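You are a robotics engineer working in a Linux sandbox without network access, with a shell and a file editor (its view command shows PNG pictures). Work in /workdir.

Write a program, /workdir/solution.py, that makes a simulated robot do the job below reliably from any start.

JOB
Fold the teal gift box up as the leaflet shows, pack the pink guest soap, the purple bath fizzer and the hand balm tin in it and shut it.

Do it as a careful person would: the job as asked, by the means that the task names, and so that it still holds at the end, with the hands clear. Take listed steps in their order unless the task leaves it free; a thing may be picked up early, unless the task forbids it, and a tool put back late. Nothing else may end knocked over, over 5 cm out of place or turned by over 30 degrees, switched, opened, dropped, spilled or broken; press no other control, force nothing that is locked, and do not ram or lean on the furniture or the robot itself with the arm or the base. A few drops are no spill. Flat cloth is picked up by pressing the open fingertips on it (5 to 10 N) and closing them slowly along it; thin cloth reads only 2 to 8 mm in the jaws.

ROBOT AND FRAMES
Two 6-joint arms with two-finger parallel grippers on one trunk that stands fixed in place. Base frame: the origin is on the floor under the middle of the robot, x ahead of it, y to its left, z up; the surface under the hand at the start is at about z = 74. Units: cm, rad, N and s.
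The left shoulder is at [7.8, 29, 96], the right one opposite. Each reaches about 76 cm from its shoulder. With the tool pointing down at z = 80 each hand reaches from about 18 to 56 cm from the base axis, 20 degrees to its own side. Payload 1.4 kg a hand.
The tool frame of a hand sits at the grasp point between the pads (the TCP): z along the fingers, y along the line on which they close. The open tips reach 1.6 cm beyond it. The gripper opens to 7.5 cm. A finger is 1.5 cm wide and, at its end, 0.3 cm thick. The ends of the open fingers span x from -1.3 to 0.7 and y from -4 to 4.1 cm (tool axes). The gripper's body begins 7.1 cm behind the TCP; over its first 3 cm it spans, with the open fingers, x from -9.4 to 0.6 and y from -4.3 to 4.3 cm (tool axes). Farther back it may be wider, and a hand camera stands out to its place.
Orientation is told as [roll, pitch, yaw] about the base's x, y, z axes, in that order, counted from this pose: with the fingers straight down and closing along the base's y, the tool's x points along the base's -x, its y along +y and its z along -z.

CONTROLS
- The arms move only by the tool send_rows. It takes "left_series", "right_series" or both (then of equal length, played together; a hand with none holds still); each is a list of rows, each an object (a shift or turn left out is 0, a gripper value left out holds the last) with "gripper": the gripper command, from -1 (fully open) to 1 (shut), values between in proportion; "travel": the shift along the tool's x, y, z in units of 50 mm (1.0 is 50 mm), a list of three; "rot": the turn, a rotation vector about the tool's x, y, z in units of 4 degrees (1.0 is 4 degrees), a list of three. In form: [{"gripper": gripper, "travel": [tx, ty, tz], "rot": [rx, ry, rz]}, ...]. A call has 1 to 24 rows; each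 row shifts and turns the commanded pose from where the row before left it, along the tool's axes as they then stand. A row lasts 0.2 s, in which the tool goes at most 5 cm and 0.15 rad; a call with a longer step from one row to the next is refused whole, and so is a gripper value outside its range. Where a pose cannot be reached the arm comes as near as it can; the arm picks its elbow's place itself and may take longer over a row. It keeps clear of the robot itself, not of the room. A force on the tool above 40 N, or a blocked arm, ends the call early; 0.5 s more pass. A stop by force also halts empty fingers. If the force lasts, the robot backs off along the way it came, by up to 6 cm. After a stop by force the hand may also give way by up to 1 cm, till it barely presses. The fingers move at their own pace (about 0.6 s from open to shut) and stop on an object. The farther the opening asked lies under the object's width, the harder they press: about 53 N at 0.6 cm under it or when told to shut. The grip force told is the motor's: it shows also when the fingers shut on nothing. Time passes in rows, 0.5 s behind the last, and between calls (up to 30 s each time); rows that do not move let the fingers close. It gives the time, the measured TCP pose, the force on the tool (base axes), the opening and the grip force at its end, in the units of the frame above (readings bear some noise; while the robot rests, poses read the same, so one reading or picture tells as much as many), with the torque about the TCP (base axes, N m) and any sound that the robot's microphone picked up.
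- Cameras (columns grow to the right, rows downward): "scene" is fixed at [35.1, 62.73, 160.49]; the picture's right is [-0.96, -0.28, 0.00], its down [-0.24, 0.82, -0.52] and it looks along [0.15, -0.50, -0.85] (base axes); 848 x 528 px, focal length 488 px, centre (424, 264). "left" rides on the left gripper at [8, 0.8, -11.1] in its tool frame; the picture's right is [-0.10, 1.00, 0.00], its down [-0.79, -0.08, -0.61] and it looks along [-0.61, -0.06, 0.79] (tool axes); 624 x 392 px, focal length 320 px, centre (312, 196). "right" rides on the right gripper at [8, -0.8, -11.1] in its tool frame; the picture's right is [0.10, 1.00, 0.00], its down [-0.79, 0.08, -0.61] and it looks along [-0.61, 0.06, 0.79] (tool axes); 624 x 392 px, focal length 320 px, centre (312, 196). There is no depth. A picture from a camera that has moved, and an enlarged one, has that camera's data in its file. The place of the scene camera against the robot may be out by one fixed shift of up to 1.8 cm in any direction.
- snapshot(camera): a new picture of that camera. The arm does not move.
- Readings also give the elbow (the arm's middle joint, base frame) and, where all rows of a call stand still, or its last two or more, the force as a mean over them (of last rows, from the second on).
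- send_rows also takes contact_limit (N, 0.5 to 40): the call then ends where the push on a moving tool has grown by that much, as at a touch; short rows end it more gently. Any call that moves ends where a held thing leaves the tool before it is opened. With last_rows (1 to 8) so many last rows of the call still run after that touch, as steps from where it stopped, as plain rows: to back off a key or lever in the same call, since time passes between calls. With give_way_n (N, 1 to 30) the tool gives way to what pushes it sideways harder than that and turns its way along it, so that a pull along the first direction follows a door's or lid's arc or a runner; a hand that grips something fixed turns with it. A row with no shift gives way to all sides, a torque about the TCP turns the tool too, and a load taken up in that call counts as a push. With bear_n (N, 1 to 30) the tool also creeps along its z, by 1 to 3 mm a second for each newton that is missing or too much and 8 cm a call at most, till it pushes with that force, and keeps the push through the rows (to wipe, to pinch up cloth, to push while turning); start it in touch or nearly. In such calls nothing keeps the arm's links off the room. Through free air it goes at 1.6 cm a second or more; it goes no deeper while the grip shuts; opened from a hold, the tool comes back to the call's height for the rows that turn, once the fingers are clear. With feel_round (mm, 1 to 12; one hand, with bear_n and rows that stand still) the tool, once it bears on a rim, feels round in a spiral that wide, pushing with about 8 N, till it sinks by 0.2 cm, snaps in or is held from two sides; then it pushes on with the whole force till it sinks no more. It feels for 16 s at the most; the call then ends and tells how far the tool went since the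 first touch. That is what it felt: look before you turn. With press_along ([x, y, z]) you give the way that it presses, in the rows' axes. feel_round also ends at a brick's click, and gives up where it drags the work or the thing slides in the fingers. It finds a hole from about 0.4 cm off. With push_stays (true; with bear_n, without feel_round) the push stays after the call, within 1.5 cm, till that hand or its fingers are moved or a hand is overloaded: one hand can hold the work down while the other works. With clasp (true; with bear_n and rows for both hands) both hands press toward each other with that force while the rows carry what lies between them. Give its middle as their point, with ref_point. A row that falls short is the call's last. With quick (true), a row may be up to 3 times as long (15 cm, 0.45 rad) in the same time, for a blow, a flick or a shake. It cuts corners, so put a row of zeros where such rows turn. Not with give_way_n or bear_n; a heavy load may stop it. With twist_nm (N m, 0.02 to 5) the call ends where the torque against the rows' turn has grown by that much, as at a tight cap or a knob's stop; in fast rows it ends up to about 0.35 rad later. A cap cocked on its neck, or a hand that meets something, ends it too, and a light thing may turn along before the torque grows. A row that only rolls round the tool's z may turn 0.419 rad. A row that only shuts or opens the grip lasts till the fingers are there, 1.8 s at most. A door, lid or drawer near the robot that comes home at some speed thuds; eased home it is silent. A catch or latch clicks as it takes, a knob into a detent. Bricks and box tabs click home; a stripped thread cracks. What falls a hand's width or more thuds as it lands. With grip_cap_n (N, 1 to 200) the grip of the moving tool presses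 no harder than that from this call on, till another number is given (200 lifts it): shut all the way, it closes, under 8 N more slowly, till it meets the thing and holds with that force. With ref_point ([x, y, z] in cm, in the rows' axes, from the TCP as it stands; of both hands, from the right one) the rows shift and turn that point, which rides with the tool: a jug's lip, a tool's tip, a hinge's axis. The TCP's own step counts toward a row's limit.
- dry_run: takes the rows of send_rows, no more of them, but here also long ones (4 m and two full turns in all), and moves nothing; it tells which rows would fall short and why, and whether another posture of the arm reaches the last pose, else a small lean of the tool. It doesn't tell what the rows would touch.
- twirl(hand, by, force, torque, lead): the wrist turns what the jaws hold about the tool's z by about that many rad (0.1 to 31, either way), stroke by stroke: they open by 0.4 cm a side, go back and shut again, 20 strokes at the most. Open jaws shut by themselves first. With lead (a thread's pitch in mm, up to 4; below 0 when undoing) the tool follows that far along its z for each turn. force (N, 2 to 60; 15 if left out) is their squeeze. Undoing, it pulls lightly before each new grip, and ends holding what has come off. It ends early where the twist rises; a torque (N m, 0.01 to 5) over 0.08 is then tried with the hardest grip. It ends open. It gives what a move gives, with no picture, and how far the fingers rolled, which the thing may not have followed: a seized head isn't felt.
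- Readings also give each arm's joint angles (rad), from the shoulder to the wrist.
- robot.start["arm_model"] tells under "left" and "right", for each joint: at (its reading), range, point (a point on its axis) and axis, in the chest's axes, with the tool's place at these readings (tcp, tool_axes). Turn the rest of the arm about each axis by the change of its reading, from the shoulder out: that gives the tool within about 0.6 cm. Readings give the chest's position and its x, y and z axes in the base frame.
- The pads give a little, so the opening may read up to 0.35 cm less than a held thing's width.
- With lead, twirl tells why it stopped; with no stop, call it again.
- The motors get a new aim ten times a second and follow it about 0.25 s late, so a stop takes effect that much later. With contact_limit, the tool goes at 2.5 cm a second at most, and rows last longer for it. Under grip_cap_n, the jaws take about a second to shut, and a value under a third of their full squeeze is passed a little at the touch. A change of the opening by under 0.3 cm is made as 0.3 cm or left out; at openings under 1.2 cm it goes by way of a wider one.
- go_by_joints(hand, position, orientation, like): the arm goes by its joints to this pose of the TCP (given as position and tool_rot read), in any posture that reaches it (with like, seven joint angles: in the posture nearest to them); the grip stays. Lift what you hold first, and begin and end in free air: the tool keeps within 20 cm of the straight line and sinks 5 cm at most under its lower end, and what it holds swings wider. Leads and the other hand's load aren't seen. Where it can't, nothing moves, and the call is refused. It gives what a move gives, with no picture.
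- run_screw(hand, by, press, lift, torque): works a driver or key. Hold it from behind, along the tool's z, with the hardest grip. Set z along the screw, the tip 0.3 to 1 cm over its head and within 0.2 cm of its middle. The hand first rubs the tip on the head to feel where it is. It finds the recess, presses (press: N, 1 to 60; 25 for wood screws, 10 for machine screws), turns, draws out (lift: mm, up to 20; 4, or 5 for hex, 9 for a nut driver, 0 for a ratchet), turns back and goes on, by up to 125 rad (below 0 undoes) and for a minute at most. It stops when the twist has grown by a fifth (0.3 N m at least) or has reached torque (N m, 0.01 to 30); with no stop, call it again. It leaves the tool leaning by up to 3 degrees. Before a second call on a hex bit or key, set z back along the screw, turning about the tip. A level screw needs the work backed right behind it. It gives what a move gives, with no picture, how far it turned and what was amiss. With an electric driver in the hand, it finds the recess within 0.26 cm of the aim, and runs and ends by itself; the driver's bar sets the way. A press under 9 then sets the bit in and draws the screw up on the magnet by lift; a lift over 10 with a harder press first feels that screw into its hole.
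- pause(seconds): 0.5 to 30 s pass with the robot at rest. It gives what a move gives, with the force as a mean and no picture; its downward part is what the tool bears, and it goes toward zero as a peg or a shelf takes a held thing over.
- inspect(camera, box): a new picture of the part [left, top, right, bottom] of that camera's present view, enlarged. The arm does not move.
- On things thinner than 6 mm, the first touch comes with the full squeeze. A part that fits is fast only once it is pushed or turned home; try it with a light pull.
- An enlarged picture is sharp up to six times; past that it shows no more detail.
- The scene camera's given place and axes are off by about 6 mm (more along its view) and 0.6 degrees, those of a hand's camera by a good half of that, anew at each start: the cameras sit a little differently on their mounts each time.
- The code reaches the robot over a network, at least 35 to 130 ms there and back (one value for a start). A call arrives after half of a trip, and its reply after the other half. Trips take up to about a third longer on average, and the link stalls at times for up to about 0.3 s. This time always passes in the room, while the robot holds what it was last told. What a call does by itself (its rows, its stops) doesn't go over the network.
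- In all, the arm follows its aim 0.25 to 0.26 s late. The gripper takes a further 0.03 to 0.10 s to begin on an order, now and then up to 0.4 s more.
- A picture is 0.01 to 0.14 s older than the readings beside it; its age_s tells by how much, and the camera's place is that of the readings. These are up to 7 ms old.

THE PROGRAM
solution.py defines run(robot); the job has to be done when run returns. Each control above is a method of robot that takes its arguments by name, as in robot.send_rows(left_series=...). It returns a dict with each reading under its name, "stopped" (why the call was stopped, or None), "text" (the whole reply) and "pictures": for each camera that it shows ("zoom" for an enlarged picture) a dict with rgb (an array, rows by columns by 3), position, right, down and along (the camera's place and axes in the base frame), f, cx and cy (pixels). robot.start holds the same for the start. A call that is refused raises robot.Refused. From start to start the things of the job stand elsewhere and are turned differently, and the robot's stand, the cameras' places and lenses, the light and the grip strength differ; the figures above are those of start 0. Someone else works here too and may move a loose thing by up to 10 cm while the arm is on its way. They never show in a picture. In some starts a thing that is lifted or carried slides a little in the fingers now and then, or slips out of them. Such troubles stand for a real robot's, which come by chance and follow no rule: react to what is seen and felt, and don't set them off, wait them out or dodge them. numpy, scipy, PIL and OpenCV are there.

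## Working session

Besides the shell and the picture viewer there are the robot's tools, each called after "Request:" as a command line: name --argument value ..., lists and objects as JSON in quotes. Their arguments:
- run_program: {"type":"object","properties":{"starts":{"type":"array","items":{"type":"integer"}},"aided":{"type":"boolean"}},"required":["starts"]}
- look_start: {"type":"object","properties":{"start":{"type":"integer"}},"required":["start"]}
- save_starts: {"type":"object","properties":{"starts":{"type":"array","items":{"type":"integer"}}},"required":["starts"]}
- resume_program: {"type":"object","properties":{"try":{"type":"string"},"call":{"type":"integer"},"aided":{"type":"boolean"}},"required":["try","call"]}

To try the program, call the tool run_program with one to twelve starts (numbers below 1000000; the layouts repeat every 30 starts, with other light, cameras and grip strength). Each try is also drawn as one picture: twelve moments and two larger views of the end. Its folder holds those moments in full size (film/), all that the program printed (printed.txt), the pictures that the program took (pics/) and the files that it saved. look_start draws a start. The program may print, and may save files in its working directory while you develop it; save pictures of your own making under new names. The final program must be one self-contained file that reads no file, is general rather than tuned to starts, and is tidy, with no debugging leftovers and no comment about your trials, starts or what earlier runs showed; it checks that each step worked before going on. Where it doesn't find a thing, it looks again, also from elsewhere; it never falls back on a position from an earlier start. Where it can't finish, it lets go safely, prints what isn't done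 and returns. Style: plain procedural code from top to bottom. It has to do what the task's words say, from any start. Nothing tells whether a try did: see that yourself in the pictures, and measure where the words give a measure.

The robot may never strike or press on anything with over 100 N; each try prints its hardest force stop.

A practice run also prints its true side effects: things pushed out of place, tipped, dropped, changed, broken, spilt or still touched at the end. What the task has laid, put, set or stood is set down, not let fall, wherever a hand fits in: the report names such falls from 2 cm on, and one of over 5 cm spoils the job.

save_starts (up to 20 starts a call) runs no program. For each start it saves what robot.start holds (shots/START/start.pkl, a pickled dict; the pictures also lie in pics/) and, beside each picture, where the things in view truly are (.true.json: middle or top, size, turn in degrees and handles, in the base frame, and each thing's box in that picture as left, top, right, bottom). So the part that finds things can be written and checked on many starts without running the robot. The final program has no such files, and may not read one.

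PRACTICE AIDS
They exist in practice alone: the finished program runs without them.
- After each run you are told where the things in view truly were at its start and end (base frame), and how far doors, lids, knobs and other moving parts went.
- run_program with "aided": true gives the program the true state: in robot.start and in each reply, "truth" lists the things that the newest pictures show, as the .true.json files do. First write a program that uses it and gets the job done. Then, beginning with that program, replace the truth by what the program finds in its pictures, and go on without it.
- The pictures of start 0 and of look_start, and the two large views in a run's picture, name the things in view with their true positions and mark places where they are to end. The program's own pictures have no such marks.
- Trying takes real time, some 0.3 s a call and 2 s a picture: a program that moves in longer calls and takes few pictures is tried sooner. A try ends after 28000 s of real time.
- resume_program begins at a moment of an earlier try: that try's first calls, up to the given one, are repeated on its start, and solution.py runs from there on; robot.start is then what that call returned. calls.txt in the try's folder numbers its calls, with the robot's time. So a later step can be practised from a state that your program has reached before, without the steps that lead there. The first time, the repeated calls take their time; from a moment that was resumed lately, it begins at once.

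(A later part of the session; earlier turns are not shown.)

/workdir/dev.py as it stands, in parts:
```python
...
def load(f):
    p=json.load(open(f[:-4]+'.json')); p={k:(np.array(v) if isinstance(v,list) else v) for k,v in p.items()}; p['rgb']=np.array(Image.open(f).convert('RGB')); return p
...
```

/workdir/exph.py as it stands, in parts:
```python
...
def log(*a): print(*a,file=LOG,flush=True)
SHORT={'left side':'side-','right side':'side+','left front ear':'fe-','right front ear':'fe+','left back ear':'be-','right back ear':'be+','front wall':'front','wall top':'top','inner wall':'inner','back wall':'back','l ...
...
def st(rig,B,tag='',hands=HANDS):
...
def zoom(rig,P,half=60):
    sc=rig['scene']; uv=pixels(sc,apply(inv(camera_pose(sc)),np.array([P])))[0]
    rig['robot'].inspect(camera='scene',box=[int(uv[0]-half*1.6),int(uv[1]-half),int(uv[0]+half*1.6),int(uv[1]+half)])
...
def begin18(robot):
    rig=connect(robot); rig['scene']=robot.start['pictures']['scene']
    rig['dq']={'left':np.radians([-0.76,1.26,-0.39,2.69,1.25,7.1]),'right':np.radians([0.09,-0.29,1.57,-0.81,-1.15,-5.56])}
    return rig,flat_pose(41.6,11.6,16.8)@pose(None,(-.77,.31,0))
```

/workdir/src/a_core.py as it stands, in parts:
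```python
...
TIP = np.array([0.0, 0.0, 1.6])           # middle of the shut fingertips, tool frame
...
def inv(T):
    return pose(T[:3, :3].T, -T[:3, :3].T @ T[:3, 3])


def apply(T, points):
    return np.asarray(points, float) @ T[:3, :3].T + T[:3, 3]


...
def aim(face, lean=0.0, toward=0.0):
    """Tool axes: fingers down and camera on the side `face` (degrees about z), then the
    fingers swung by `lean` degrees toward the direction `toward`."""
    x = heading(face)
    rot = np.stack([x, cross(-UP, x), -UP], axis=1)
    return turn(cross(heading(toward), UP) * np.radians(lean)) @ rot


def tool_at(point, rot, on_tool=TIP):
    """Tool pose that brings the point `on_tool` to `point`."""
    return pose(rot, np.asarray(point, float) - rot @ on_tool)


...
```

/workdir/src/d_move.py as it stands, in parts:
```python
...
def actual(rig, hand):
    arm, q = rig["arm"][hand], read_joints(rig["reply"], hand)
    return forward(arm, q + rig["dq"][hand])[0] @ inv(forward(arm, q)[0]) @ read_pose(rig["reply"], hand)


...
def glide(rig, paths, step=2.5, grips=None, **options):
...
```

```bash
cd /workdir && ls && cat src/a_core.py src/b_model.py src/d_move.py
```

```text
a.png
all.png
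b.png
build.py
dev.py
exp.py
exph.py
kin1.py
mont.py
pics
plat.py
rect.py
runs
shape.py
shots
solution.py
src
start0
stiff.py
tips.py
import numpy as np
import cv2
from scipy.spatial.transform import Rotation

TABLE = 74.0
HANDS = ("left", "right")
TIP = np.array([0.0, 0.0, 1.6])           # middle of the shut fingertips, tool frame
UP = np.array([0.0, 0.0, 1.0])


# ---------------------------------------------------------------- geometry

def unit(v):
    v = np.asarray(v, float)
    return v / np.linalg.norm(v)


def cross(a, b):
    return np.array([a[1] * b[2] - a[2] * b[1], a[2] * b[0] - a[0] * b[2], a[0] * b[1] - a[1] * b[0]])


def turn(vec):
    """Rotation matrix of a rotation vector (rad)."""
    return cv2.Rodrigues(np.asarray(vec, float))[0]


def turn_vec(rot):
    return Rotation.from_matrix(rot).as_rotvec()


def pose(rot=None, at=(0, 0, 0)):
    T = np.eye(4)
    if rot is not None:
        T[:3, :3] = rot
    T[:3, 3] = at
    return T


def inv(T):
    return pose(T[:3, :3].T, -T[:3, :3].T @ T[:3, 3])


def apply(T, points):
    return np.asarray(points, float) @ T[:3, :3].T + T[:3, 3]


def about(point, vec):
    """Pose that turns by a rotation vector about an axis through a point."""
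    rot = turn(vec)
    return pose(rot, point - rot @ point)


def flat_pose(x, y, yaw_deg):
    return pose(turn(UP * np.radians(yaw_deg)), (x, y, TABLE))


def yaw_of(T):
    return np.degrees(np.arctan2(T[1, 0], T[0, 0]))


def wrap(deg):
    return (deg + 180.0) % 360.0 - 180.0


def blend(A, B, t):
    rot = A[:3, :3] @ turn(t * turn_vec(A[:3, :3].T @ B[:3, :3]))
    return pose(rot, A[:3, 3] + t * (B[:3, 3] - A[:3, 3]))


def heading(deg):
    return np.array([np.cos(np.radians(deg)), np.sin(np.radians(deg)), 0.0])


def aim(face, lean=0.0, toward=0.0):
    """Tool axes: fingers down and camera on the side `face` (degrees about z), then the
    fingers swung by `lean` degrees toward the direction `toward`."""
    x = heading(face)
    rot = np.stack([x, cross(-UP, x), -UP], axis=1)
    return turn(cross(heading(toward), UP) * np.radians(lean)) @ rot


def tool_at(point, rot, on_tool=TIP):
    """Tool pose that brings the point `on_tool` to `point`."""
    return pose(rot, np.asarray(point, float) - rot @ on_tool)


# ---------------------------------------------------------------- arms

def make_arm(start, hand):
    model = start["arm_model"][hand]
    used = [0, 1, 3, 4, 5, 6]
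    chest = pose(np.array(start["chest axes"]).T, start["chest position"])
    u, _, vt = np.linalg.svd(np.array(model["tool_axes"]).T)
    return {"at": np.array(model["at"])[used], "range": np.array(model["range"])[used],
            "point": apply(chest, np.array(model["point"])[used]),
            "axis": np.array([unit(chest[:3, :3] @ model["axis"][i]) for i in used]),
            "tool": chest @ pose(u @ vt, model["tcp"])}


def forward(arm, q):
    """Tool pose, and a point and the direction of each joint's axis."""
    T = np.eye(4)
    points, axes = [], []
    for p, a, d in zip(arm["point"], arm["axis"], q - arm["at"]):
        points.append(T[:3, :3] @ p + T[:3, 3])
        axes.append(T[:3, :3] @ a)
        T = T @ about(p, a * d)
    return T @ arm["tool"], np.array(points), np.array(axes)


def solve_joints(arm, goal, q):
    """Joint angles nearest to a tool pose, and by how much (cm) they miss it."""
    q = np.array(q, float)
    for _ in range(40):
        T, points, axes = forward(arm, q)
        err = np.r_[goal[:3, 3] - T[:3, 3], 15 * turn_vec(goal[:3, :3] @ T[:3, :3].T)]
        miss = np.linalg.norm(err)
        if miss < 0.02:
            break
        J = np.vstack([np.cross(axes, T[:3, 3] - points).T, 15 * axes.T])
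        step = np.linalg.solve(J.T @ J + 0.5 * np.eye(6), J.T @ err)
        step *= min(1.0, 0.4 / np.abs(step).max())
        moved = np.clip(q + step, arm["range"][:, 0] + 0.03, arm["range"][:, 1] - 0.03)
        if np.abs(moved - q).max() < 2e-4:
            break
        q = moved
    return q, miss


def read_pose(reply, hand):
    rot = Rotation.from_euler("xyz", reply[hand + "_tool_rot"]).as_matrix()
    return pose(rot @ np.diag([-1.0, 1.0, -1.0]), reply[hand + "_position"])


def read_joints(reply, hand):
    return np.array(reply[hand + "_joint angles"])[[0, 1, 3, 4, 5, 6]]


# ---------------------------------------------------------------- the blank

THICK = 0.26


def mirrored(outline):
    return [(-u, v) for u, v in reversed(outline)]


def both_halves(half):
    return half + mirrored(half)


def make_panels():
    """Each panel of the flat blank: parent, a point of its crease, the crease's direction, outline.
    Box frame: origin under the middle of the floor, u across, v toward the lid, z up."""
    panels = {"floor": (None, (0, 0), (1, 0, 0), both_halves([(9.65, -8.15), (9.65, 8.15)])),
              "front": ("floor", (0, -8.15), (-1, 0, 0), both_halves([(9.75, -13.45), (9.7, -8.15)])),
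              "top": ("front", (0, -13.45), (-1, 0, 0), both_halves([(9.3, -14.2), (9.3, -13.45)])),
              "inner": ("top", (0, -14.2), (-1, 0, 0),
                        both_halves([(3.4, -19.3), (3.8, -19.62), (6.8, -19.62), (7.2, -19.3),
                                     (9.0, -19.3), (9.3, -14.2)])),
              "back": ("floor", (0, 8.15), (1, 0, 0), both_halves([(9.6, 8.15), (9.6, 13.45)])),
              "lid": ("back", (0, 13.45), (1, 0, 0), both_halves([(9.2, 13.45), (9.2, 28.8)])),
              "flap": ("lid", (0, 28.8), (1, 0, 0), both_halves([(8.65, 28.8), (7.5, 33.25)]))}
    for s, sign in (("+", 1), ("-", -1)):
        for name, parent, at, axis, outline in (
                ("side", "floor", (9.65, 0), (0, -sign, 0), [(9.65, -7.9), (14.9, -7.9), (14.9, 7.9), (9.65, 7.9)]),
                ("front ear", "side" + s, (0, -7.9), (-1, 0, 0),
                 [(9.9, -7.9), (9.9, -13.85), (13.65, -13.85), (14.7, -11.8), (14.7, -7.9)]),
                ("back ear", "side" + s, (0, 7.9), (1, 0, 0),
                 [(14.7, 7.9), (14.7, 11.8), (13.65, 13.85), (9.9, 13.85), (9.9, 7.9)]),
                ("wing", "lid", (9.2, 0), (0, -sign, 0),
                 [(9.2, 14.1), (9.9, 14.2), (10.75, 14.65), (11.7, 15.6), (12.75, 17.25), (13.6, 19.0),
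                  (13.6, 26.3), (9.2, 28.2)])):
            panels[name + s] = (parent, (sign * at[0], at[1]), axis, outline if sign > 0 else mirrored(outline))
    return {name: {"parent": parent, "crease": np.array([*at, THICK / 2]), "axis": np.array(axis, float),
                   "outline": np.array(outline)} for name, (parent, at, axis, outline) in panels.items()}


PANELS = make_panels()
SLOTS = [np.array([(a, -7.85), (a, -7.35), (b, -7.35), (b, -7.85)]) for a, b in ((3.55, 7.15), (-7.15, -3.55))]


def panel_poses(folds):
    """Pose of each panel in the box frame, for the creases' angles (degrees)."""
    poses = {"floor": np.eye(4)}
    for name, panel in PANELS.items():
        if panel["parent"]:
            poses[name] = poses[panel["parent"]] @ about(panel["crease"], panel["axis"] * np.radians(folds.get(name, 0)))
    return poses


def inside(points, outline):
    """Which 2-D points lie in a polygon."""
    a, b = outline, np.roll(outline, -1, axis=0)
    x, y = points[:, :1], points[:, 1:2]
    slope = (b[:, 0] - a[:, 0]) / (b[:, 1] - a[:, 1] + 1e-12)
    return (((a[:, 1] > y) != (b[:, 1] > y)) & (x < a[:, 0] + slope * (y - a[:, 1]))).sum(1) % 2 == 1


def make_rim(spacing=0.6):
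    """Points along all panels' outlines: panel index, place, outward normal, and whether it is a crease."""
    index, places, normals = [], [], []
    loops = [(i, p["outline"]) for i, p in enumerate(PANELS.values())] + [(0, slot) for slot in SLOTS]
    for i, outline in loops:
        for a, b in zip(outline, np.roll(outline, -1, axis=0)):
            count = int(round(np.linalg.norm(b - a) / spacing))
            for t in (np.arange(count) + 0.5) / max(count, 1):
                index.append(i)
                places.append([*(a + t * (b - a)), THICK / 2])
                normals.append(unit([b[1] - a[1], a[0] - b[0], 0]))
    index, places, normals = np.array(index), np.array(places), np.array(normals)
    beyond = (places + 0.05 * normals)[:, :2]
    crease = np.any([inside(beyond, p["outline"]) & (index != i) for i, p in enumerate(PANELS.values())], axis=0)
    return {"panel": index, "at": places, "out": normals, "crease": crease}


RIM = make_rim()


# ---------------------------------------------------------------- moving

STIFFNESS = np.array([80.0, 80, 80, 10, 10, 10])      # N m per rad
FRICTION = np.array([0.4, 0.7, 0.7, 0.06, 0.06, 0.06])  # N m
NO_PUSH = np.zeros(3)


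def connect(robot):
    start = robot.start
    rig = {"robot": robot, "reply": start,
           "arm": {h: make_arm(start, h) for h in HANDS},
           "command": {h: read_pose(start, h) for h in HANDS},
           "dq": {h: np.zeros(6) for h in HANDS}, "aim": {}, "tip": {h: TIP for h in HANDS}}
    return rig


def actual(rig, hand):
    arm, q = rig["arm"][hand], read_joints(rig["reply"], hand)
    return forward(arm, q + rig["dq"][hand])[0] @ inv(forward(arm, q)[0]) @ read_pose(rig["reply"], hand)


def levers(arm, q, tip):
    """Joint torques (N m) per newton at the fingertips."""
    T, points, axes = forward(arm, q)
    return np.cross(axes, apply(T, tip) - points) / 100


def felt(rig, hand):
    """The force that the fingertips exert, from how far the joints lag behind their command."""
    arm, q = rig["arm"][hand], read_joints(rig["reply"], hand)
    torque = STIFFNESS * (solve_joints(arm, rig["command"][hand], q)[0] - q)
    return np.linalg.lstsq(levers(arm, q, rig["tip"][hand]) / FRICTION[:, None], torque / FRICTION, rcond=None)[0]


def aimed(rig, hand):
    return rig["aim"].get(hand) or (actual(rig, hand), NO_PUSH)


def send(rig, poses, grips=None, **options):
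    """Plays equally long lists of commanded poses (one per row) for one or both hands."""
    count = len(next(iter(poses.values())))
    for first in range(0, count, 24):
        series = {}
        for hand, path in poses.items():
            rows = []
            arm = rig["arm"][hand]
            q = read_joints(rig["reply"], hand) + rig["dq"][hand]
            for goal, push in path[first:first + 24]:
                q, miss = solve_joints(arm, goal, q)
                if miss > 0.3: print("MISS", hand, round(miss, 1), q)
                rig["aim"][hand] = (goal, push)
                goal = forward(arm, q - rig["dq"][hand] + levers(arm, q, rig["tip"][hand]) @ push / STIFFNESS)[0]
                step = inv(rig["command"][hand]) @ goal
                row = {"travel": (step[:3, 3] / 5).tolist(), "rot": (np.degrees(turn_vec(step[:3, :3])) / 4).tolist()}
                if grips and hand in grips:
                    row["gripper"] = float(1 - grips[hand] / 3.75)
                rows.append(row)
                rig["command"][hand] = goal
            series[hand + "_series"] = rows
        rig["reply"] = rig["robot"].send_rows(**series, **options)
        if rig["reply"]["stopped"] or "short" in rig["reply"]["text"]:
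            print("STOP", [l for l in rig["reply"]["text"].split("\n") if "short" in l or "stop" in l])
            for hand in poses:
                rig["command"][hand] = read_pose(rig["reply"], hand)
                rig["aim"].pop(hand)
            return False
    return True


def glide(rig, paths, step=2.5, grips=None, **options):
    paths = {h: [w if isinstance(w, tuple) else (w, NO_PUSH) for w in p] for h, p in paths.items()}
    rows = {h: [] for h in paths}
    last = {h: aimed(rig, h) for h in paths}
    for k in range(max(len(p) for p in paths.values())):
        goals = {h: p[min(k, len(p) - 1)] for h, p in paths.items()}
        count = 1
        for h in paths:
            d = inv(last[h][0]) @ goals[h][0]
            count = max(count, int(np.ceil(np.linalg.norm(d[:3, 3]) / step - 1e-6)),
                        int(np.ceil(np.linalg.norm(goals[h][1] - last[h][1]) / min(2.0, 3 * step))),
                        int(np.ceil(np.linalg.norm(turn_vec(d[:3, :3])) / min(0.12, 0.08 * step + 0.03))))
        for h in paths:
            for t in (np.arange(count) + 1) / count:
                rows[h].append((blend(last[h][0], goals[h][0], t), last[h][1] + t * (goals[h][1] - last[h][1])))
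        last = goals
    return send(rig, rows, grips, **options)
```

```bash
cd /workdir && cat src/c_vis.py exph.py exp.py build.py dev.py mont.py
```

```text
# ---------------------------------------------------------------- pictures

def camera_pose(picture):
    u, _, vt = np.linalg.svd(np.stack([picture["right"], picture["down"], picture["along"]], axis=1))
    return pose(u @ vt, picture["position"])


def pixels(picture, points):
    """Pixel places of points given in the camera's frame."""
    depth = np.maximum(points[..., 2:], 0.5)
    return points[..., :2] / depth * picture["f"] + (picture["cx"] - 0.5, picture["cy"] - 0.5)


def sample(image, places):
    flat = places.reshape(-1, places.shape[-2], 2).astype(np.float32)
    values = cv2.remap(image, flat[..., 0], flat[..., 1], cv2.INTER_LINEAR, borderMode=cv2.BORDER_REPLICATE)
    return values.reshape(places.shape[:-1] + image.shape[2:])


def tealness(picture):
    rgb = cv2.GaussianBlur(picture["rgb"].astype(np.float32), (0, 0), 0.8) + 6
    return np.log(rgb[..., 1] / rgb[..., 0])


def covered(poses, eye, points, short_of=None):
    """Which rays from the eye through the points meet a panel (at least `short_of` cm before the point)."""
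    hit = np.zeros(len(points), bool)
    for name, T in poses.items():
        back = inv(T)
        e, p = apply(back, eye), apply(back, points)
        t = (THICK / 2 - e[2]) / (p[:, 2] - e[2] + 1e-9)
        ok = (t > 0) & ~hit
        if short_of is not None:
            ok &= (1 - t) * np.linalg.norm(p - e, axis=1) > short_of
        at = (e + t[ok, None] * (p[ok] - e))[:, :2]
        within = inside(at, PANELS[name]["outline"])
        if name == "floor":
            within &= ~(inside(at, SLOTS[0]) | inside(at, SLOTS[1]))
        hit[ok] |= within
    return hit


def fit_flat(picture, view, level, reaches=(24, 12, 6, 3, 3)):
    """view: box frame -> camera frame"""
    teal = tealness(picture)
    h, w = teal.shape
    poses = panel_poses({})
    use = ~RIM["crease"]
    at0, out = RIM["at"][use], RIM["out"][use]
    for reach in reaches:
        eye = inv(view)[:3, 3]
        at = at0 + np.where(((eye - at0) * out).sum(1) > 0, -1, 1)[:, None] * UP * THICK / 2
        P = apply(view, at)
        uv = pixels(picture, P)
        tang = pixels(picture, apply(view, at + 0.1 * np.cross(UP, out))) - uv
        n = np.stack([tang[:, 1], -tang[:, 0]], 1)
        n /= np.linalg.norm(n, axis=1)[:, None]
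        n *= np.sign(((pixels(picture, apply(view, at + 0.1 * out)) - uv) * n).sum(1))[:, None]
        ok = (P[:, 2] > 3) & (uv > 3).all(1) & (uv < (w - 4, h - 4)).all(1)
        ok &= ~covered(poses, eye, at0 + 0.4 * out)
        P, uv, n = P[ok], uv[ok], n[ok]
        steps = np.arange(-reach - 3, reach + 3.1, 0.5)
        prof = sample(teal, uv[:, None] + n[:, None] * steps[:, None])
        inner, outer = prof[:, :-12], prof[:, 12:]
        good = (inner > level[0]) & (outer < level[1])
        drop = (prof[:, 4:-8] - prof[:, 8:-4]) * good
        drop = drop * (1 - 0.3 * np.abs(steps[6:-6]) / reach)
        k = drop.argmax(1)
        found = drop.max(1) > 0.15
        d = steps[6:-6][k]
        P, n, d = P[found], n[found], d[found]
        g = np.c_[n, -(n * P[:, :2]).sum(1) / P[:, 2]] * (picture["f"] / P[:, 2:])
        J = np.c_[g, np.cross(P, g)]
        x = np.zeros(6)
        for scale in (reach, reach / 2, reach / 4, max(reach / 6, 0.7)):
            wt = 1 / (1 + ((J @ x - d) / scale) ** 2) ** 2
            x = np.linalg.solve(J.T @ (J * wt[:, None]) + np.diag([1, 1, 1, 400, 400, 400]) * 0.5, J.T @ (wt * d))
        view = pose(turn(x[3:]), x[:3]) @ view
    res = J @ x - d
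    return view, (np.abs(res) < 1.2).sum(), ok.sum(), np.median(np.abs(res))

import pickle
np.set_printoptions(precision=2,suppress=True,linewidth=200)
LOG=open('log.txt','w')
def log(*a): print(*a,file=LOG,flush=True)
SHORT={'left side':'side-','right side':'side+','left front ear':'fe-','right front ear':'fe+','left back ear':'be-','right back ear':'be+','front wall':'front','wall top':'top','inner wall':'inner','back wall':'back','lid':'lid','left lid wing':'wing-','right lid wing':'wing+','lid flap':'flap'}
def tbox(rig):
    T={t['name']:t for t in rig['reply']['truth']}
    return T.get('teal gift box')
def st(rig,B,tag='',hands=HANDS):
    r=rig['reply']; s=f"{r['time_s']:.0f} {tag}"
    for h in hands:
        s+=f" {h[0].upper()}{apply(inv(B)@actual(rig,h),rig['tip'][h])} F{np.round(B[:3,:3].T@felt(rig,h),1)}"
    b=tbox(rig)
    if b: s+=f" box{apply(inv(B),b['centre'])} {b['yaw']:.0f} t{b['tilt']}"
    s+=' '+' '.join(f"{SHORT[t['name'][14:]]}={t['now']:.1f}" for t in r['truth'] if 'now' in t and abs(t['now'])>.15)
    for k in r:
        if 'sound' in k or 'heard' in k: s+=f' {k}:{r[k]}'
    log(s)
def zoom(rig,P,half=60):
    sc=rig['scene']; uv=pixels(sc,apply(inv(camera_pose(sc)),np.array([P])))[0]
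    rig['robot'].inspect(camera='scene',box=[int(uv[0]-half*1.6),int(uv[1]-half),int(uv[0]+half*1.6),int(uv[1]+half)])
def begin0(robot):
    rig=connect(robot); rig['scene']=robot.start['pictures']['scene']
    rig['dq']={'left':np.radians([0.78,0,0.53,-0.91,1.5,-1.17]),'right':np.radians([-0.54,0.94,-0.81,1.99,1.62,3.27])}
    return rig

def begin18(robot):
    rig=connect(robot); rig['scene']=robot.start['pictures']['scene']
    rig['dq']={'left':np.radians([-0.76,1.26,-0.39,2.69,1.25,7.1]),'right':np.radians([0.09,-0.29,1.57,-0.81,-1.15,-5.56])}
    return rig,flat_pose(41.6,11.6,16.8)@pose(None,(-.77,.31,0))

def run(robot):
    rig,B=begin18(robot)
    def W(p,R,F=(0,0,0),tip=TIP): return (B@tool_at(p,R,tip),B[:3,:3]@F)
    Rl=aim(150,35,290)
    glide(rig,{'left':[W((-2,2,14),Rl)],'right':[W((-2,-28,16),aim(180))]},4,{'left':0,'right':0})
    robot.snapshot(camera='scene')
    glide(rig,{'left':[W((-2,0,1.5),Rl)]},3)
    glide(rig,{'left':[W((-2,0,.4),Rl),W((-2,0,.4),Rl,(0,0,-14))]},.8); st(rig,B,'press',['left'])
    R=aim(180,20,90)
    V=lambda v,z,F=(0,0,0): W((-2,v,z),R,F)
    now=lambda: apply(inv(B)@actual(rig,'right'),TIP)
    glide(rig,{'right':[V(-21,6),V(-20.3,1)]},3)
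    glide(rig,{'right':[V(-20.3,0),V(-20.3,0,(0,0,-3))]},.5)
    z0=now()[2]
    glide(rig,{'right':[V(-19.5,z0,(0,2,-1)),V(-19.5,z0,(0,5,-1))]},.3); st(rig,B,'in',['right'])
    v0=now()[1]; r=-8.15-v0
    for a in (4,8,12,16,20,25,30):
        t=np.radians(a)
        glide(rig,{'right':[V(-8.15-r*np.cos(t),z0+r*np.sin(t),(0,5*np.cos(t)+np.sin(t),np.cos(t)-5*np.sin(t)))]},.15); st(rig,B,f'up{a}',['right'])
    zoom(rig,apply(B,(-2,-15,1)),60)
    p=now()
    glide(rig,{'right':[V(p[1],p[2]),V(-22,p[2])]},1); st(rig,B,'off',['right'])
    for i in range(3): rig['reply']=robot.pause(seconds=3); st(rig,B,'wait',[])
    R=aim(180,40,90)
    glide(rig,{'right':[V(-22,0.4),V(-18,0.4)]},1); st(rig,B,'under',['right'])
    for amax in (45,70,95):
        for a in np.arange(5,amax+1,10):
            t=np.radians(a); r=9.5
            glide(rig,{'right':[V(-8.15-r*np.cos(t),r*np.sin(t))]},.6); st(rig,B,f'up{a}',['right'])
        for a in np.arange(amax-10,4,-15):
            t=np.radians(a)
            glide(rig,{'right':[V(-8.15-r*np.cos(t),r*np.sin(t))]},.8); st(rig,B,f'dn{a}',['right'])
    zoom(rig,apply(B,(-2,-15,1)),60)
import sys
parts=[open(f'/workdir/src/{f}.py').read() for f in ['a_core','b_model','c_vis','d_move']]
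parts+=[open(f).read() for f in sys.argv[1:]]
open('/workdir/solution.py','w').write(''.join(parts))
import json,glob,pickle,numpy as np,cv2
from PIL import Image
for _f in ['a_core','b_model','c_vis']:
    exec(compile(open(f'/workdir/src/{_f}.py').read(),_f,'exec'))
np.set_printoptions(precision=2,suppress=True,linewidth=170)
def load(f):
    p=json.load(open(f[:-4]+'.json')); p={k:(np.array(v) if isinstance(v,list) else v) for k,v in p.items()}; p['rgb']=np.array(Image.open(f).convert('RGB')); return p
def true_box(things):
    T={t['name']:t for t in things}; b=T['teal gift box']
    # refine by pivots
    return flat_pose(b['centre'][0],b['centre'][1],b['yaw'])
def start_truth(s):
    th=[]
    for c in ['scene','left','right']: th+=json.load(open(f'/workdir/shots/{s}/pics/000_{c}.true.json'))['things']
    return th
def draw(p,view,folds={},col=(255,0,0),im=None):
    im=p['rgb'].copy() if im is None else im
    for n,T in panel_poses(folds).items():
        o=PANELS[n]['outline']; P=apply(view@T,np.c_[o,np.full(len(o),THICK/2)])
        if (P[:,2]<1).any(): continue
        cv2.polylines(im,[(pixels(p,P)*16).astype(np.int32)],True,col,1,cv2.LINE_AA,4)
    return im
import sys
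from PIL import Image, ImageDraw
def mont(files,out='a.png',cols=2,w=848):
    ims=[Image.open(f).convert('RGB') for f in files]
    ims=[i.resize((w,int(i.height*w/i.width)),Image.LANCZOS) for i in ims]
    h=max(i.height for i in ims); rows=(len(ims)+cols-1)//cols
    W=Image.new('RGB',(w*cols,h*rows))
    for k,i in enumerate(ims):
        ImageDraw.Draw(i).text((4,4),files[k].split('/')[-1],fill=(255,0,0))
        W.paste(i,((k%cols)*w,(k//cols)*h))
    W.save(out)
if __name__=='__main__':
    mont(sys.argv[3:],cols=int(sys.argv[1]),w=int(sys.argv[2]))
```

View /workdir/start0/pics/000_scene.png

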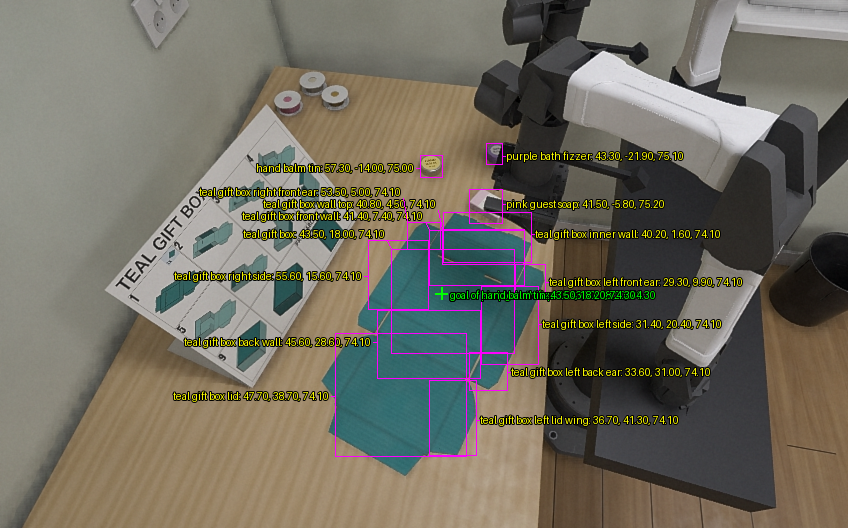

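```bash
cd /workdir && ls runs runs/011_start18 runs/011_start18/pics && cat runs/011_start18/log.txt | head -70; python3 -c "
import json
print(json.dumps(json.load(open('shots/0/pics/000_scene.true.json')))[:5000])"
```

```text
runs:
002_start0
003_start0
004_start0
004_start18
004_start2
005_start0
006_start0
007_start0
008_start0
009_start0
010_start18
011_start18

runs/011_start18:
calls.txt
film
film.png
log.txt
pics
printed.txt
solution.py

runs/011_start18/pics:
000_left.json
000_left.png
000_right.json
000_right.png
000_scene.json
000_scene.png
002_scene.json
002_scene.png
019_zoom.json
019_zoom.png
069_zoom.json
069_zoom.png
7 press L[-2.16  0.35  0.1 ] F[  0.8  -0.9 -14.1] box[ 0.67 -0.28  0.1 ] 17 t0 
12 in R[ -2.18 -19.12  -0.28] F[ 0.1  4.3 -0.9] box[ 0.67 -0.28  0.1 ] 17 t0 
14 up4 R[ -2.15 -19.05   0.23] F[0.1 4.8 0.3] box[ 0.67 -0.28  0.1 ] 17 t0 inner=0.4 top=0.6 front=1.9
16 up8 R[ -2.47 -16.71   1.3 ] F[0.4 0.5 1.6] box[ 0.67 -0.28  0.1 ] 17 t0 inner=1.0 top=1.3 front=0.5
17 up12 R[ -2.28 -16.56   1.91] F[-0.1  0.2  1.4] box[ 0.67 -0.28  0.1 ] 17 t0 inner=1.0 top=1.3 front=0.5
19 up16 R[ -2.17 -16.3    2.73] F[0.3 0.4 0.8] box[ 0.67 -0.28  0.1 ] 17 t0 inner=1.0 top=1.3 front=0.5
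21 up20 R[ -2.14 -16.02   3.45] F[0.  0.1 0.8] box[ 0.67 -0.28  0.1 ] 17 t0 inner=1.0 top=1.3 front=0.5
23 up25 R[ -2.34 -15.87   4.03] F[-0.1  0.1  0.6] box[ 0.67 -0.28  0.1 ] 17 t0 inner=1.0 top=1.3 front=0.5
25 up30 R[ -2.29 -15.3    4.77] F[ 0.1 -0.2  0.9] box[ 0.67 -0.28  0.1 ] 17 t0 inner=1.0 top=1.3 front=0.5
27 off R[ -1.95 -21.9    4.38] F[-0.4 -0.5  1.1] box[ 0.67 -0.28  0.1 ] 17 t0 inner=1.0 top=1.3 front=0.5
31 wait box[ 0.67 -0.28  0.1 ] 17 t0 inner=1.0 top=1.3 front=0.5
34 wait box[ 0.67 -0.28  0.1 ] 17 t0 inner=1.0 top=1.3 front=0.5
38 wait box[ 0.67 -0.28  0.1 ] 17 t0 inner=1.0 top=1.3 front=0.5
40 under R[ -2.03 -19.09   0.04] F[-0.   2.7 -1.5] box[ 0.67 -0.28  0.1 ] 17 t0 inner=1.0 top=1.3 front=0.2
41 up5 R[ -2.17 -18.08   0.46] F[0.3 0.9 0.9] box[ 0.67 -0.28  0.1 ] 17 t0 inner=1.0 top=1.1
42 up15 R[ -2.08 -17.73   1.75] F[-0.1  0.5  1.2] box[ 0.67 -0.28  0.1 ] 17 t0 inner=1.0 top=1.1
44 up25 R[ -2.04 -17.15   3.35] F[-0.   0.4  1.2] box[ 0.67 -0.28  0.1 ] 17 t0 inner=1.0 top=1.1
45 up35 R[ -1.97 -16.19   4.86] F[-0.3 -0.2  1.7] box[ 0.67 -0.28  0.1 ] 17 t0 inner=1.0 top=1.1
46 up45 R[ -2.04 -15.16   6.02] F[0.1 0.  1.5] box[ 0.67 -0.28  0.1 ] 17 t0 inner=1.0 top=1.1
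47 dn35 R[ -1.85 -15.98   5.79] F[0.2 0.6 0.2] box[ 0.67 -0.28  0.1 ] 17 t0 inner=1.0 top=1.1
49 dn20 R[ -2.02 -17.15   3.45] F[0.2 0.4 0.6] box[ 0.67 -0.28  0.1 ] 17 t0 inner=1.0 top=1.1
50 dn5 R[ -2.03 -17.56   1.03] F[0.2 0.  0.9] box[ 0.67 -0.28  0.1 ] 17 t0 inner=1.0 top=1.1
51 up5 R[ -2.09 -17.56   0.94] F[ 0.3 -0.   1. ] box[ 0.67 -0.28  0.1 ] 17 t0 inner=1.0 top=1.1
52 up15 R[ -2.03 -17.47   1.94] F[-0.3 -0.3  1.6] box[ 0.67 -0.28  0.1 ] 17 t0 inner=1.0 top=1.1
53 up25 R[ -2.1  -17.03   3.35] F[-0.3 -0.   1.4] box[ 0.67 -0.28  0.1 ] 17 t0 inner=1.0 top=1.1
54 up35 R[ -2.04 -16.14   4.84] F[-0.2 -0.2  1.5] box[ 0.67 -0.28  0.1 ] 17 t0 inner=1.0 top=1.1
55 up45 R[ -1.95 -15.05   6.22] F[0.1 0.1 1. ] box[ 0.67 -0.28  0.1 ] 17 t0 inner=1.0 top=1.1
57 up55 R[ -1.86 -13.7    7.22] F[ 0.1 -0.   1.1] box[ 0.67 -0.28  0.1 ] 17 t0 top=1.1 inner=1.0
58 up65 R[ -2.01 -12.35   8.22] F[0.2 0.2 0.7] box[ 0.67 -0.28  0.1 ] 17 t0 top=1.1 inner=1.0
59 dn60 R[ -2.06 -12.75   8.01] F[ 0.2 -0.5  1.2] box[ 0.67 -0.28  0.1 ] 17 t0 top=1.1 inner=1.0
60 dn45 R[ -1.93 -14.87   7.05] F[0.2 0.4 0.2] box[ 0.67 -0.28  0.1 ] 17 t0 inner=0.9 top=1.1
62 dn30 R[ -2.02 -16.32   5.11] F[0.1 0.2 0.4] box[ 0.67 -0.28  0.1 ] 17 t0 inner=0.9 top=1.1
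63 dn15 R[ -2.05 -17.3    2.66] F[0.  0.2 0.6] box[ 0.67 -0.28  0.1 ] 17 t0 inner=0.9 top=1.1
64 up5 R[ -2.05 -17.57   1.13] F[0.  0.2 0.6] box[ 0.67 -0.28  0.1 ] 17 t0 inner=0.9 top=1.1
65 up15 R[ -2.23 -17.45   1.74] F[-0.1 -0.5  1.9] box[ 0.67 -0.28  0.1 ] 17 t0 inner=0.9 top=1.1
66 up25 R[ -2.04 -16.97   3.35] F[-0.5 -0.1  1.4] box[ 0.67 -0.28  0.1 ] 17 t0 inner=0.9 top=1.1
68 up35 R[ -2.15 -16.1    4.75] F[-0.3 -0.5  1.7] box[ 0.67 -0.28  0.1 ] 17 t0 inner=0.9 top=1.1
69 up45 R[ -2.17 -15.05   6.02] F[-0.3 -0.3  1.4] box[ 0.67 -0.28  0.1 ] 17 t0 inner=0.9 top=1.1
70 up55 R[ -2.13 -13.75   7.2 ] F[-0.1 -0.2  1.1] box[ 0.67 -0.28  0.1 ] 17 t0 top=1.1 inner=0.9
71 up65 R[ -2.14 -12.32   8.09] F[-0.  -0.   0.7] box[ 0.67 -0.28  0.1 ] 17 t0 top=1.1 inner=0.9
72 up75 R[ -2.32 -10.77   8.8 ] F[0.3 0.1 0.3] box[ 0.67 -0.28  0.1 ] 17 t0 top=1.1 inner=0.9
73 up85 R[-2.16 -9.01  9.48] F[ 0.7  0.6 -0.5] box[ 0.67 -0.28  0.1 ] 17 t0 top=1.1 inner=0.9
74 up95 R[-2.13 -7.37  9.71] F[ 0.6  0.8 -0.7] box[ 0.67 -0.28  0.1 ] 17 t0 top=1.1 inner=0.9
76 dn85 R[-1.97 -8.84  9.32] F[-0.  -0.3  0.4] box[ 0.67 -0.28  0.1 ] 17 t0 top=1.1 inner=0.9
77 dn70 R[ -1.85 -11.32   8.78] F[-0.1 -0.4  0.7] box[ 0.67 -0.28  0.1 ] 17 t0 top=1.1 inner=0.9
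78 dn55 R[ -1.89 -13.5    7.99] F[-0.   0.1  0.2] box[ 0.67 -0.28  0.1 ] 17 t0 top=1.1 inner=0.9
80 dn40 R[ -1.94 -15.3    6.4 ] F[ 0.1 -0.   0.3] box[ 0.67 -0.28  0.1 ] 17 t0 inner=0.9 top=1.1
81 dn25 R[ -1.89 -16.67   4.26] F[-0.  -0.1  0.5] box[ 0.67 -0.28  0.1 ] 17 t0 inner=0.9 top=1.1
82 dn10 R[ -2.06 -17.51   1.79] F[0.1 0.2 0.2] box[ 0.67 -0.28  0.1 ] 17 t0 inner=0.9 top=1.1
{"time_s": 0.0, "things": [{"name": "teal gift box", "centre": [43.5, 18.0, 74.1], "size": [19.3, 16.3, 0.3], "yaw": -11.0, "tilt": 0, "foot_top_z": [74.0, 74.3], "box": [391, 249, 514, 353]}, {"name": "pink guest soap", "centre": [41.5, -5.8, 75.2], "size": [7.8, 5.0, 2.4], "yaw": 159.0, "tilt": 0, "foot_top_z": [74.0, 76.4], "box": [469, 189, 502, 223]}, {"name": "teal gift box inside", "top": [43.5, 18.2, 74.3], "size": [16.6, 12.6], "yaw": -11.0}, {"name": "purple bath fizzer", "centre": [43.3, -21.9, 75.1], "size": [4.8, 4.8, 2.2], "yaw": -155.0, "tilt": 0, "foot_top_z": [74.0, 76.2], "box": [486, 143, 502, 164]}, {"name": "hand balm tin", "centre": [57.3, -14.0, 75.0], "size": [5.2, 5.2, 2.0], "yaw": -154.0, "tilt": 0, "foot_top_z": [74.0, 76.0], "box": [420, 155, 442, 177]}, {"name": "teal gift box left front ear", "centre": [29.3, 9.9, 74.1], "handles": [[29.9, 7.5, 74.1]], "moves": "turns", "axis": [-0.98, 0.2, 0.0], "pivot": [29.8, 12.8, 74.1], "now": -0.0, "shut_open": [90.0, 0.0], "box": [515, 264, 545, 296]}, {"name": "teal gift box left side", "centre": [31.4, 20.4, 74.1], "moves": "turns", "axis": [0.2, 0.98, 0.0], "pivot": [34.1, 19.9, 74.1], "now": 0.0, "shut_open": [90.0, 0.0], "box": [481, 286, 538, 364]}, {"name": "teal gift box front wall", "centre": [41.4, 7.4, 74.1], "moves": "turns", "axis": [-0.98, 0.2, 0.0], "pivot": [41.9, 10.0, 74.1], "now": -0.0, "shut_open": [90.0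, 0.0], "box": [429, 230, 524, 285]}, {"name": "teal gift box wall top", "centre": [40.8, 4.5, 74.1], "moves": "turns", "axis": [-0.98, 0.2, 0.0], "pivot": [40.9, 4.8, 74.1], "now": -0.0, "shut_open": [90.0, 0.0], "box": [442, 229, 524, 264]}, {"name": "teal gift box inner wall", "centre": [40.2, 1.6, 74.1], "handles": [[39.9, -0.2, 74.1]], "moves": "turns", "axis": [-0.98, 0.2, 0.0], "pivot": [40.7, 4.1, 74.1], "now": -0.0, "shut_open": [90.0, 0.0], "box": [443, 212, 531, 262]}, {"name": "teal gift box left back ear", "centre": [33.6, 31.0, 74.1], "handles": [[35.1, 33.0, 74.1]], "moves": "turns", "axis": [0.98, -0.2, 0.0], "pivot": [32.9, 28.1, 74.1], "now": 0.0, "shut_open": [90.0, 0.0], "box": [469, 352, 507, 390]}, {"name": "teal gift box back wall", "centre": [45.6, 28.6, 74.1], "moves": "turns", "axis": [0.98, -0.2, 0.0], "pivot": [45.1, 26.0, 74.1], "now": -0.0, "shut_open": [90.0, 0.0], "box": [377, 310, 480, 378]}, {"name": "teal gift box right front ear", "centre": [53.5, 5.0, 74.1], "handles": [[52.6, 2.9, 74.1]], "moves": "turns", "axis": [-0.98, 0.2, 0.0], "pivot": [54.1, 7.9, 74.1], "now": -0.0, "shut_open": [90.0, 0.0], "box": [407, 222, 440, 249]}, {"name": "teal gift box right side", "centre": [55.6, 15.6, 74.1], "moves": "turns", "axis": [-0.2, -0.98, 0.0], "pivot": [53.0, 16.1, 74.1], "now": 0.0, "shut_open": [90.0, 0.0], "box": [368, 240, 428, 309]}, {"name": "teal gift box left lid wing", "centre": [36.7, 41.3, 74.1], "handles": [[35.3, 42.8, 74.1]], "moves": "turns", "axis": [0.2, 0.98, 0.0], "pivot": [38.7, 40.5, 74.1], "now": 0.0, "shut_open": [90.0, 0.0], "box": [429, 380, 476, 455]}, {"name": "teal gift box lid", "centre": [47.7, 38.7, 74.1], "moves": "turns", "axis": [0.98, -0.2, 0.0], "pivot": [46.2, 31.2, 74.1], "now": 0.0, "shut_open": [90.0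, 0.0], "box": [335, 333, 466, 456]}]}
```

```bash
cd /workdir && cat > exp.py <<'EOF'

def ang(rig,n):
    for t in rig['reply']['truth']:
        if 'now' in t and SHORT[t['name'][14:]]==n: return t['now']
    return 0
def run(robot):
    rig,B=begin18(robot)
    def W(p,R,F=(0,0,0),tip=TIP): return (B@tool_at(p,R,tip),B[:3,:3]@F)
    Rl=aim(150,35,290)
    glide(rig,{'left':[W((-2,4,14),Rl)],'right':[W((-2,-28,16),aim(180))]},4,{'left':0,'right':7.5})
    robot.snapshot(camera='scene')
    glide(rig,{'left':[W((-2,4,1.5),Rl)]},3)
    glide(rig,{'left':[W((-2,4,.4),Rl),W((-2,4,.4),Rl,(0,0,-18))]},.8); st(rig,B,'press',['left'])
    tip=np.array([0,-3.75,1.6]); rig['tip']['right']=tip
    now=lambda: apply(inv(B)@actual(rig,'right'),tip)
    for lean,push,amax,step in ((6,2,6,.3),(6,4,6,.3),(6,7,6,.3),(6,2.5,30,1.2),(6,5,30,1.2),(6,8,30,1.2)):
        R=aim(180,lean,90)
        V=lambda v,z,F=(0,0,0): W((-2,v,z),R,F,tip)
        log('---',lean,push,amax,step)
        glide(rig,{'right':[V(-20.3,1)]},3)
        glide(rig,{'right':[V(-20.3,0),V(-20.3,0,(0,0,-3))]},.5)
        z0=now()[2]
        glide(rig,{'right':[V(-19.3,z0,(0,1.5,-.7)),V(-19.3,z0,(0,push,-.7))]},.4); st(rig,B,'in',['right'])
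        v0=now()[1]; r=-8.15-v0
        path=[]
        for a in np.linspace(0,amax,5)[1:]:
            t=np.radians(a)
            path.append(V(-8.15-r*np.cos(t),z0+r*np.sin(t),(0,push*np.cos(t)+np.sin(t),np.cos(t)-push*np.sin(t))))
        glide(rig,{'right':path},step); st(rig,B,f'up',['right'])
        for i in range(2): rig['reply']=robot.pause(seconds=1); st(rig,B,'wait',['right'])
        p=now()
        glide(rig,{'right':[V(p[1],p[2]),V(-21,p[2])]},1); st(rig,B,'off',['right'])
        if ang(rig,'front')>4: break
    zoom(rig,apply(B,(-2,-15,1)),60)
    R=aim(180,40,90)
    V=lambda v,z,F=(0,0,0): W((-2,v,z),R,F,tip)
    if ang(rig,'front')>3:
      glide(rig,{'right':[V(-22,0.3),V(-17.5,0.3)]},1); st(rig,B,'under',['right'])
      for amax in (35,65,95):
        for a in np.arange(5,amax+1,15):
            t=np.radians(a); r=9.5
            glide(rig,{'right':[V(-8.15-r*np.cos(t),r*np.sin(t))]},.8); st(rig,B,f'up{a}',['right'])
        for a in np.arange(amax-15,4,-15):
            t=np.radians(a)
            glide(rig,{'right':[V(-8.15-r*np.cos(t),r*np.sin(t))]},.8); st(rig,B,f'dn{a}',['right'])
      zoom(rig,apply(B,(-2,-15,1)),60)
EOF
python3 build.py exph.py exp.py
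```

```text
(no output)
```

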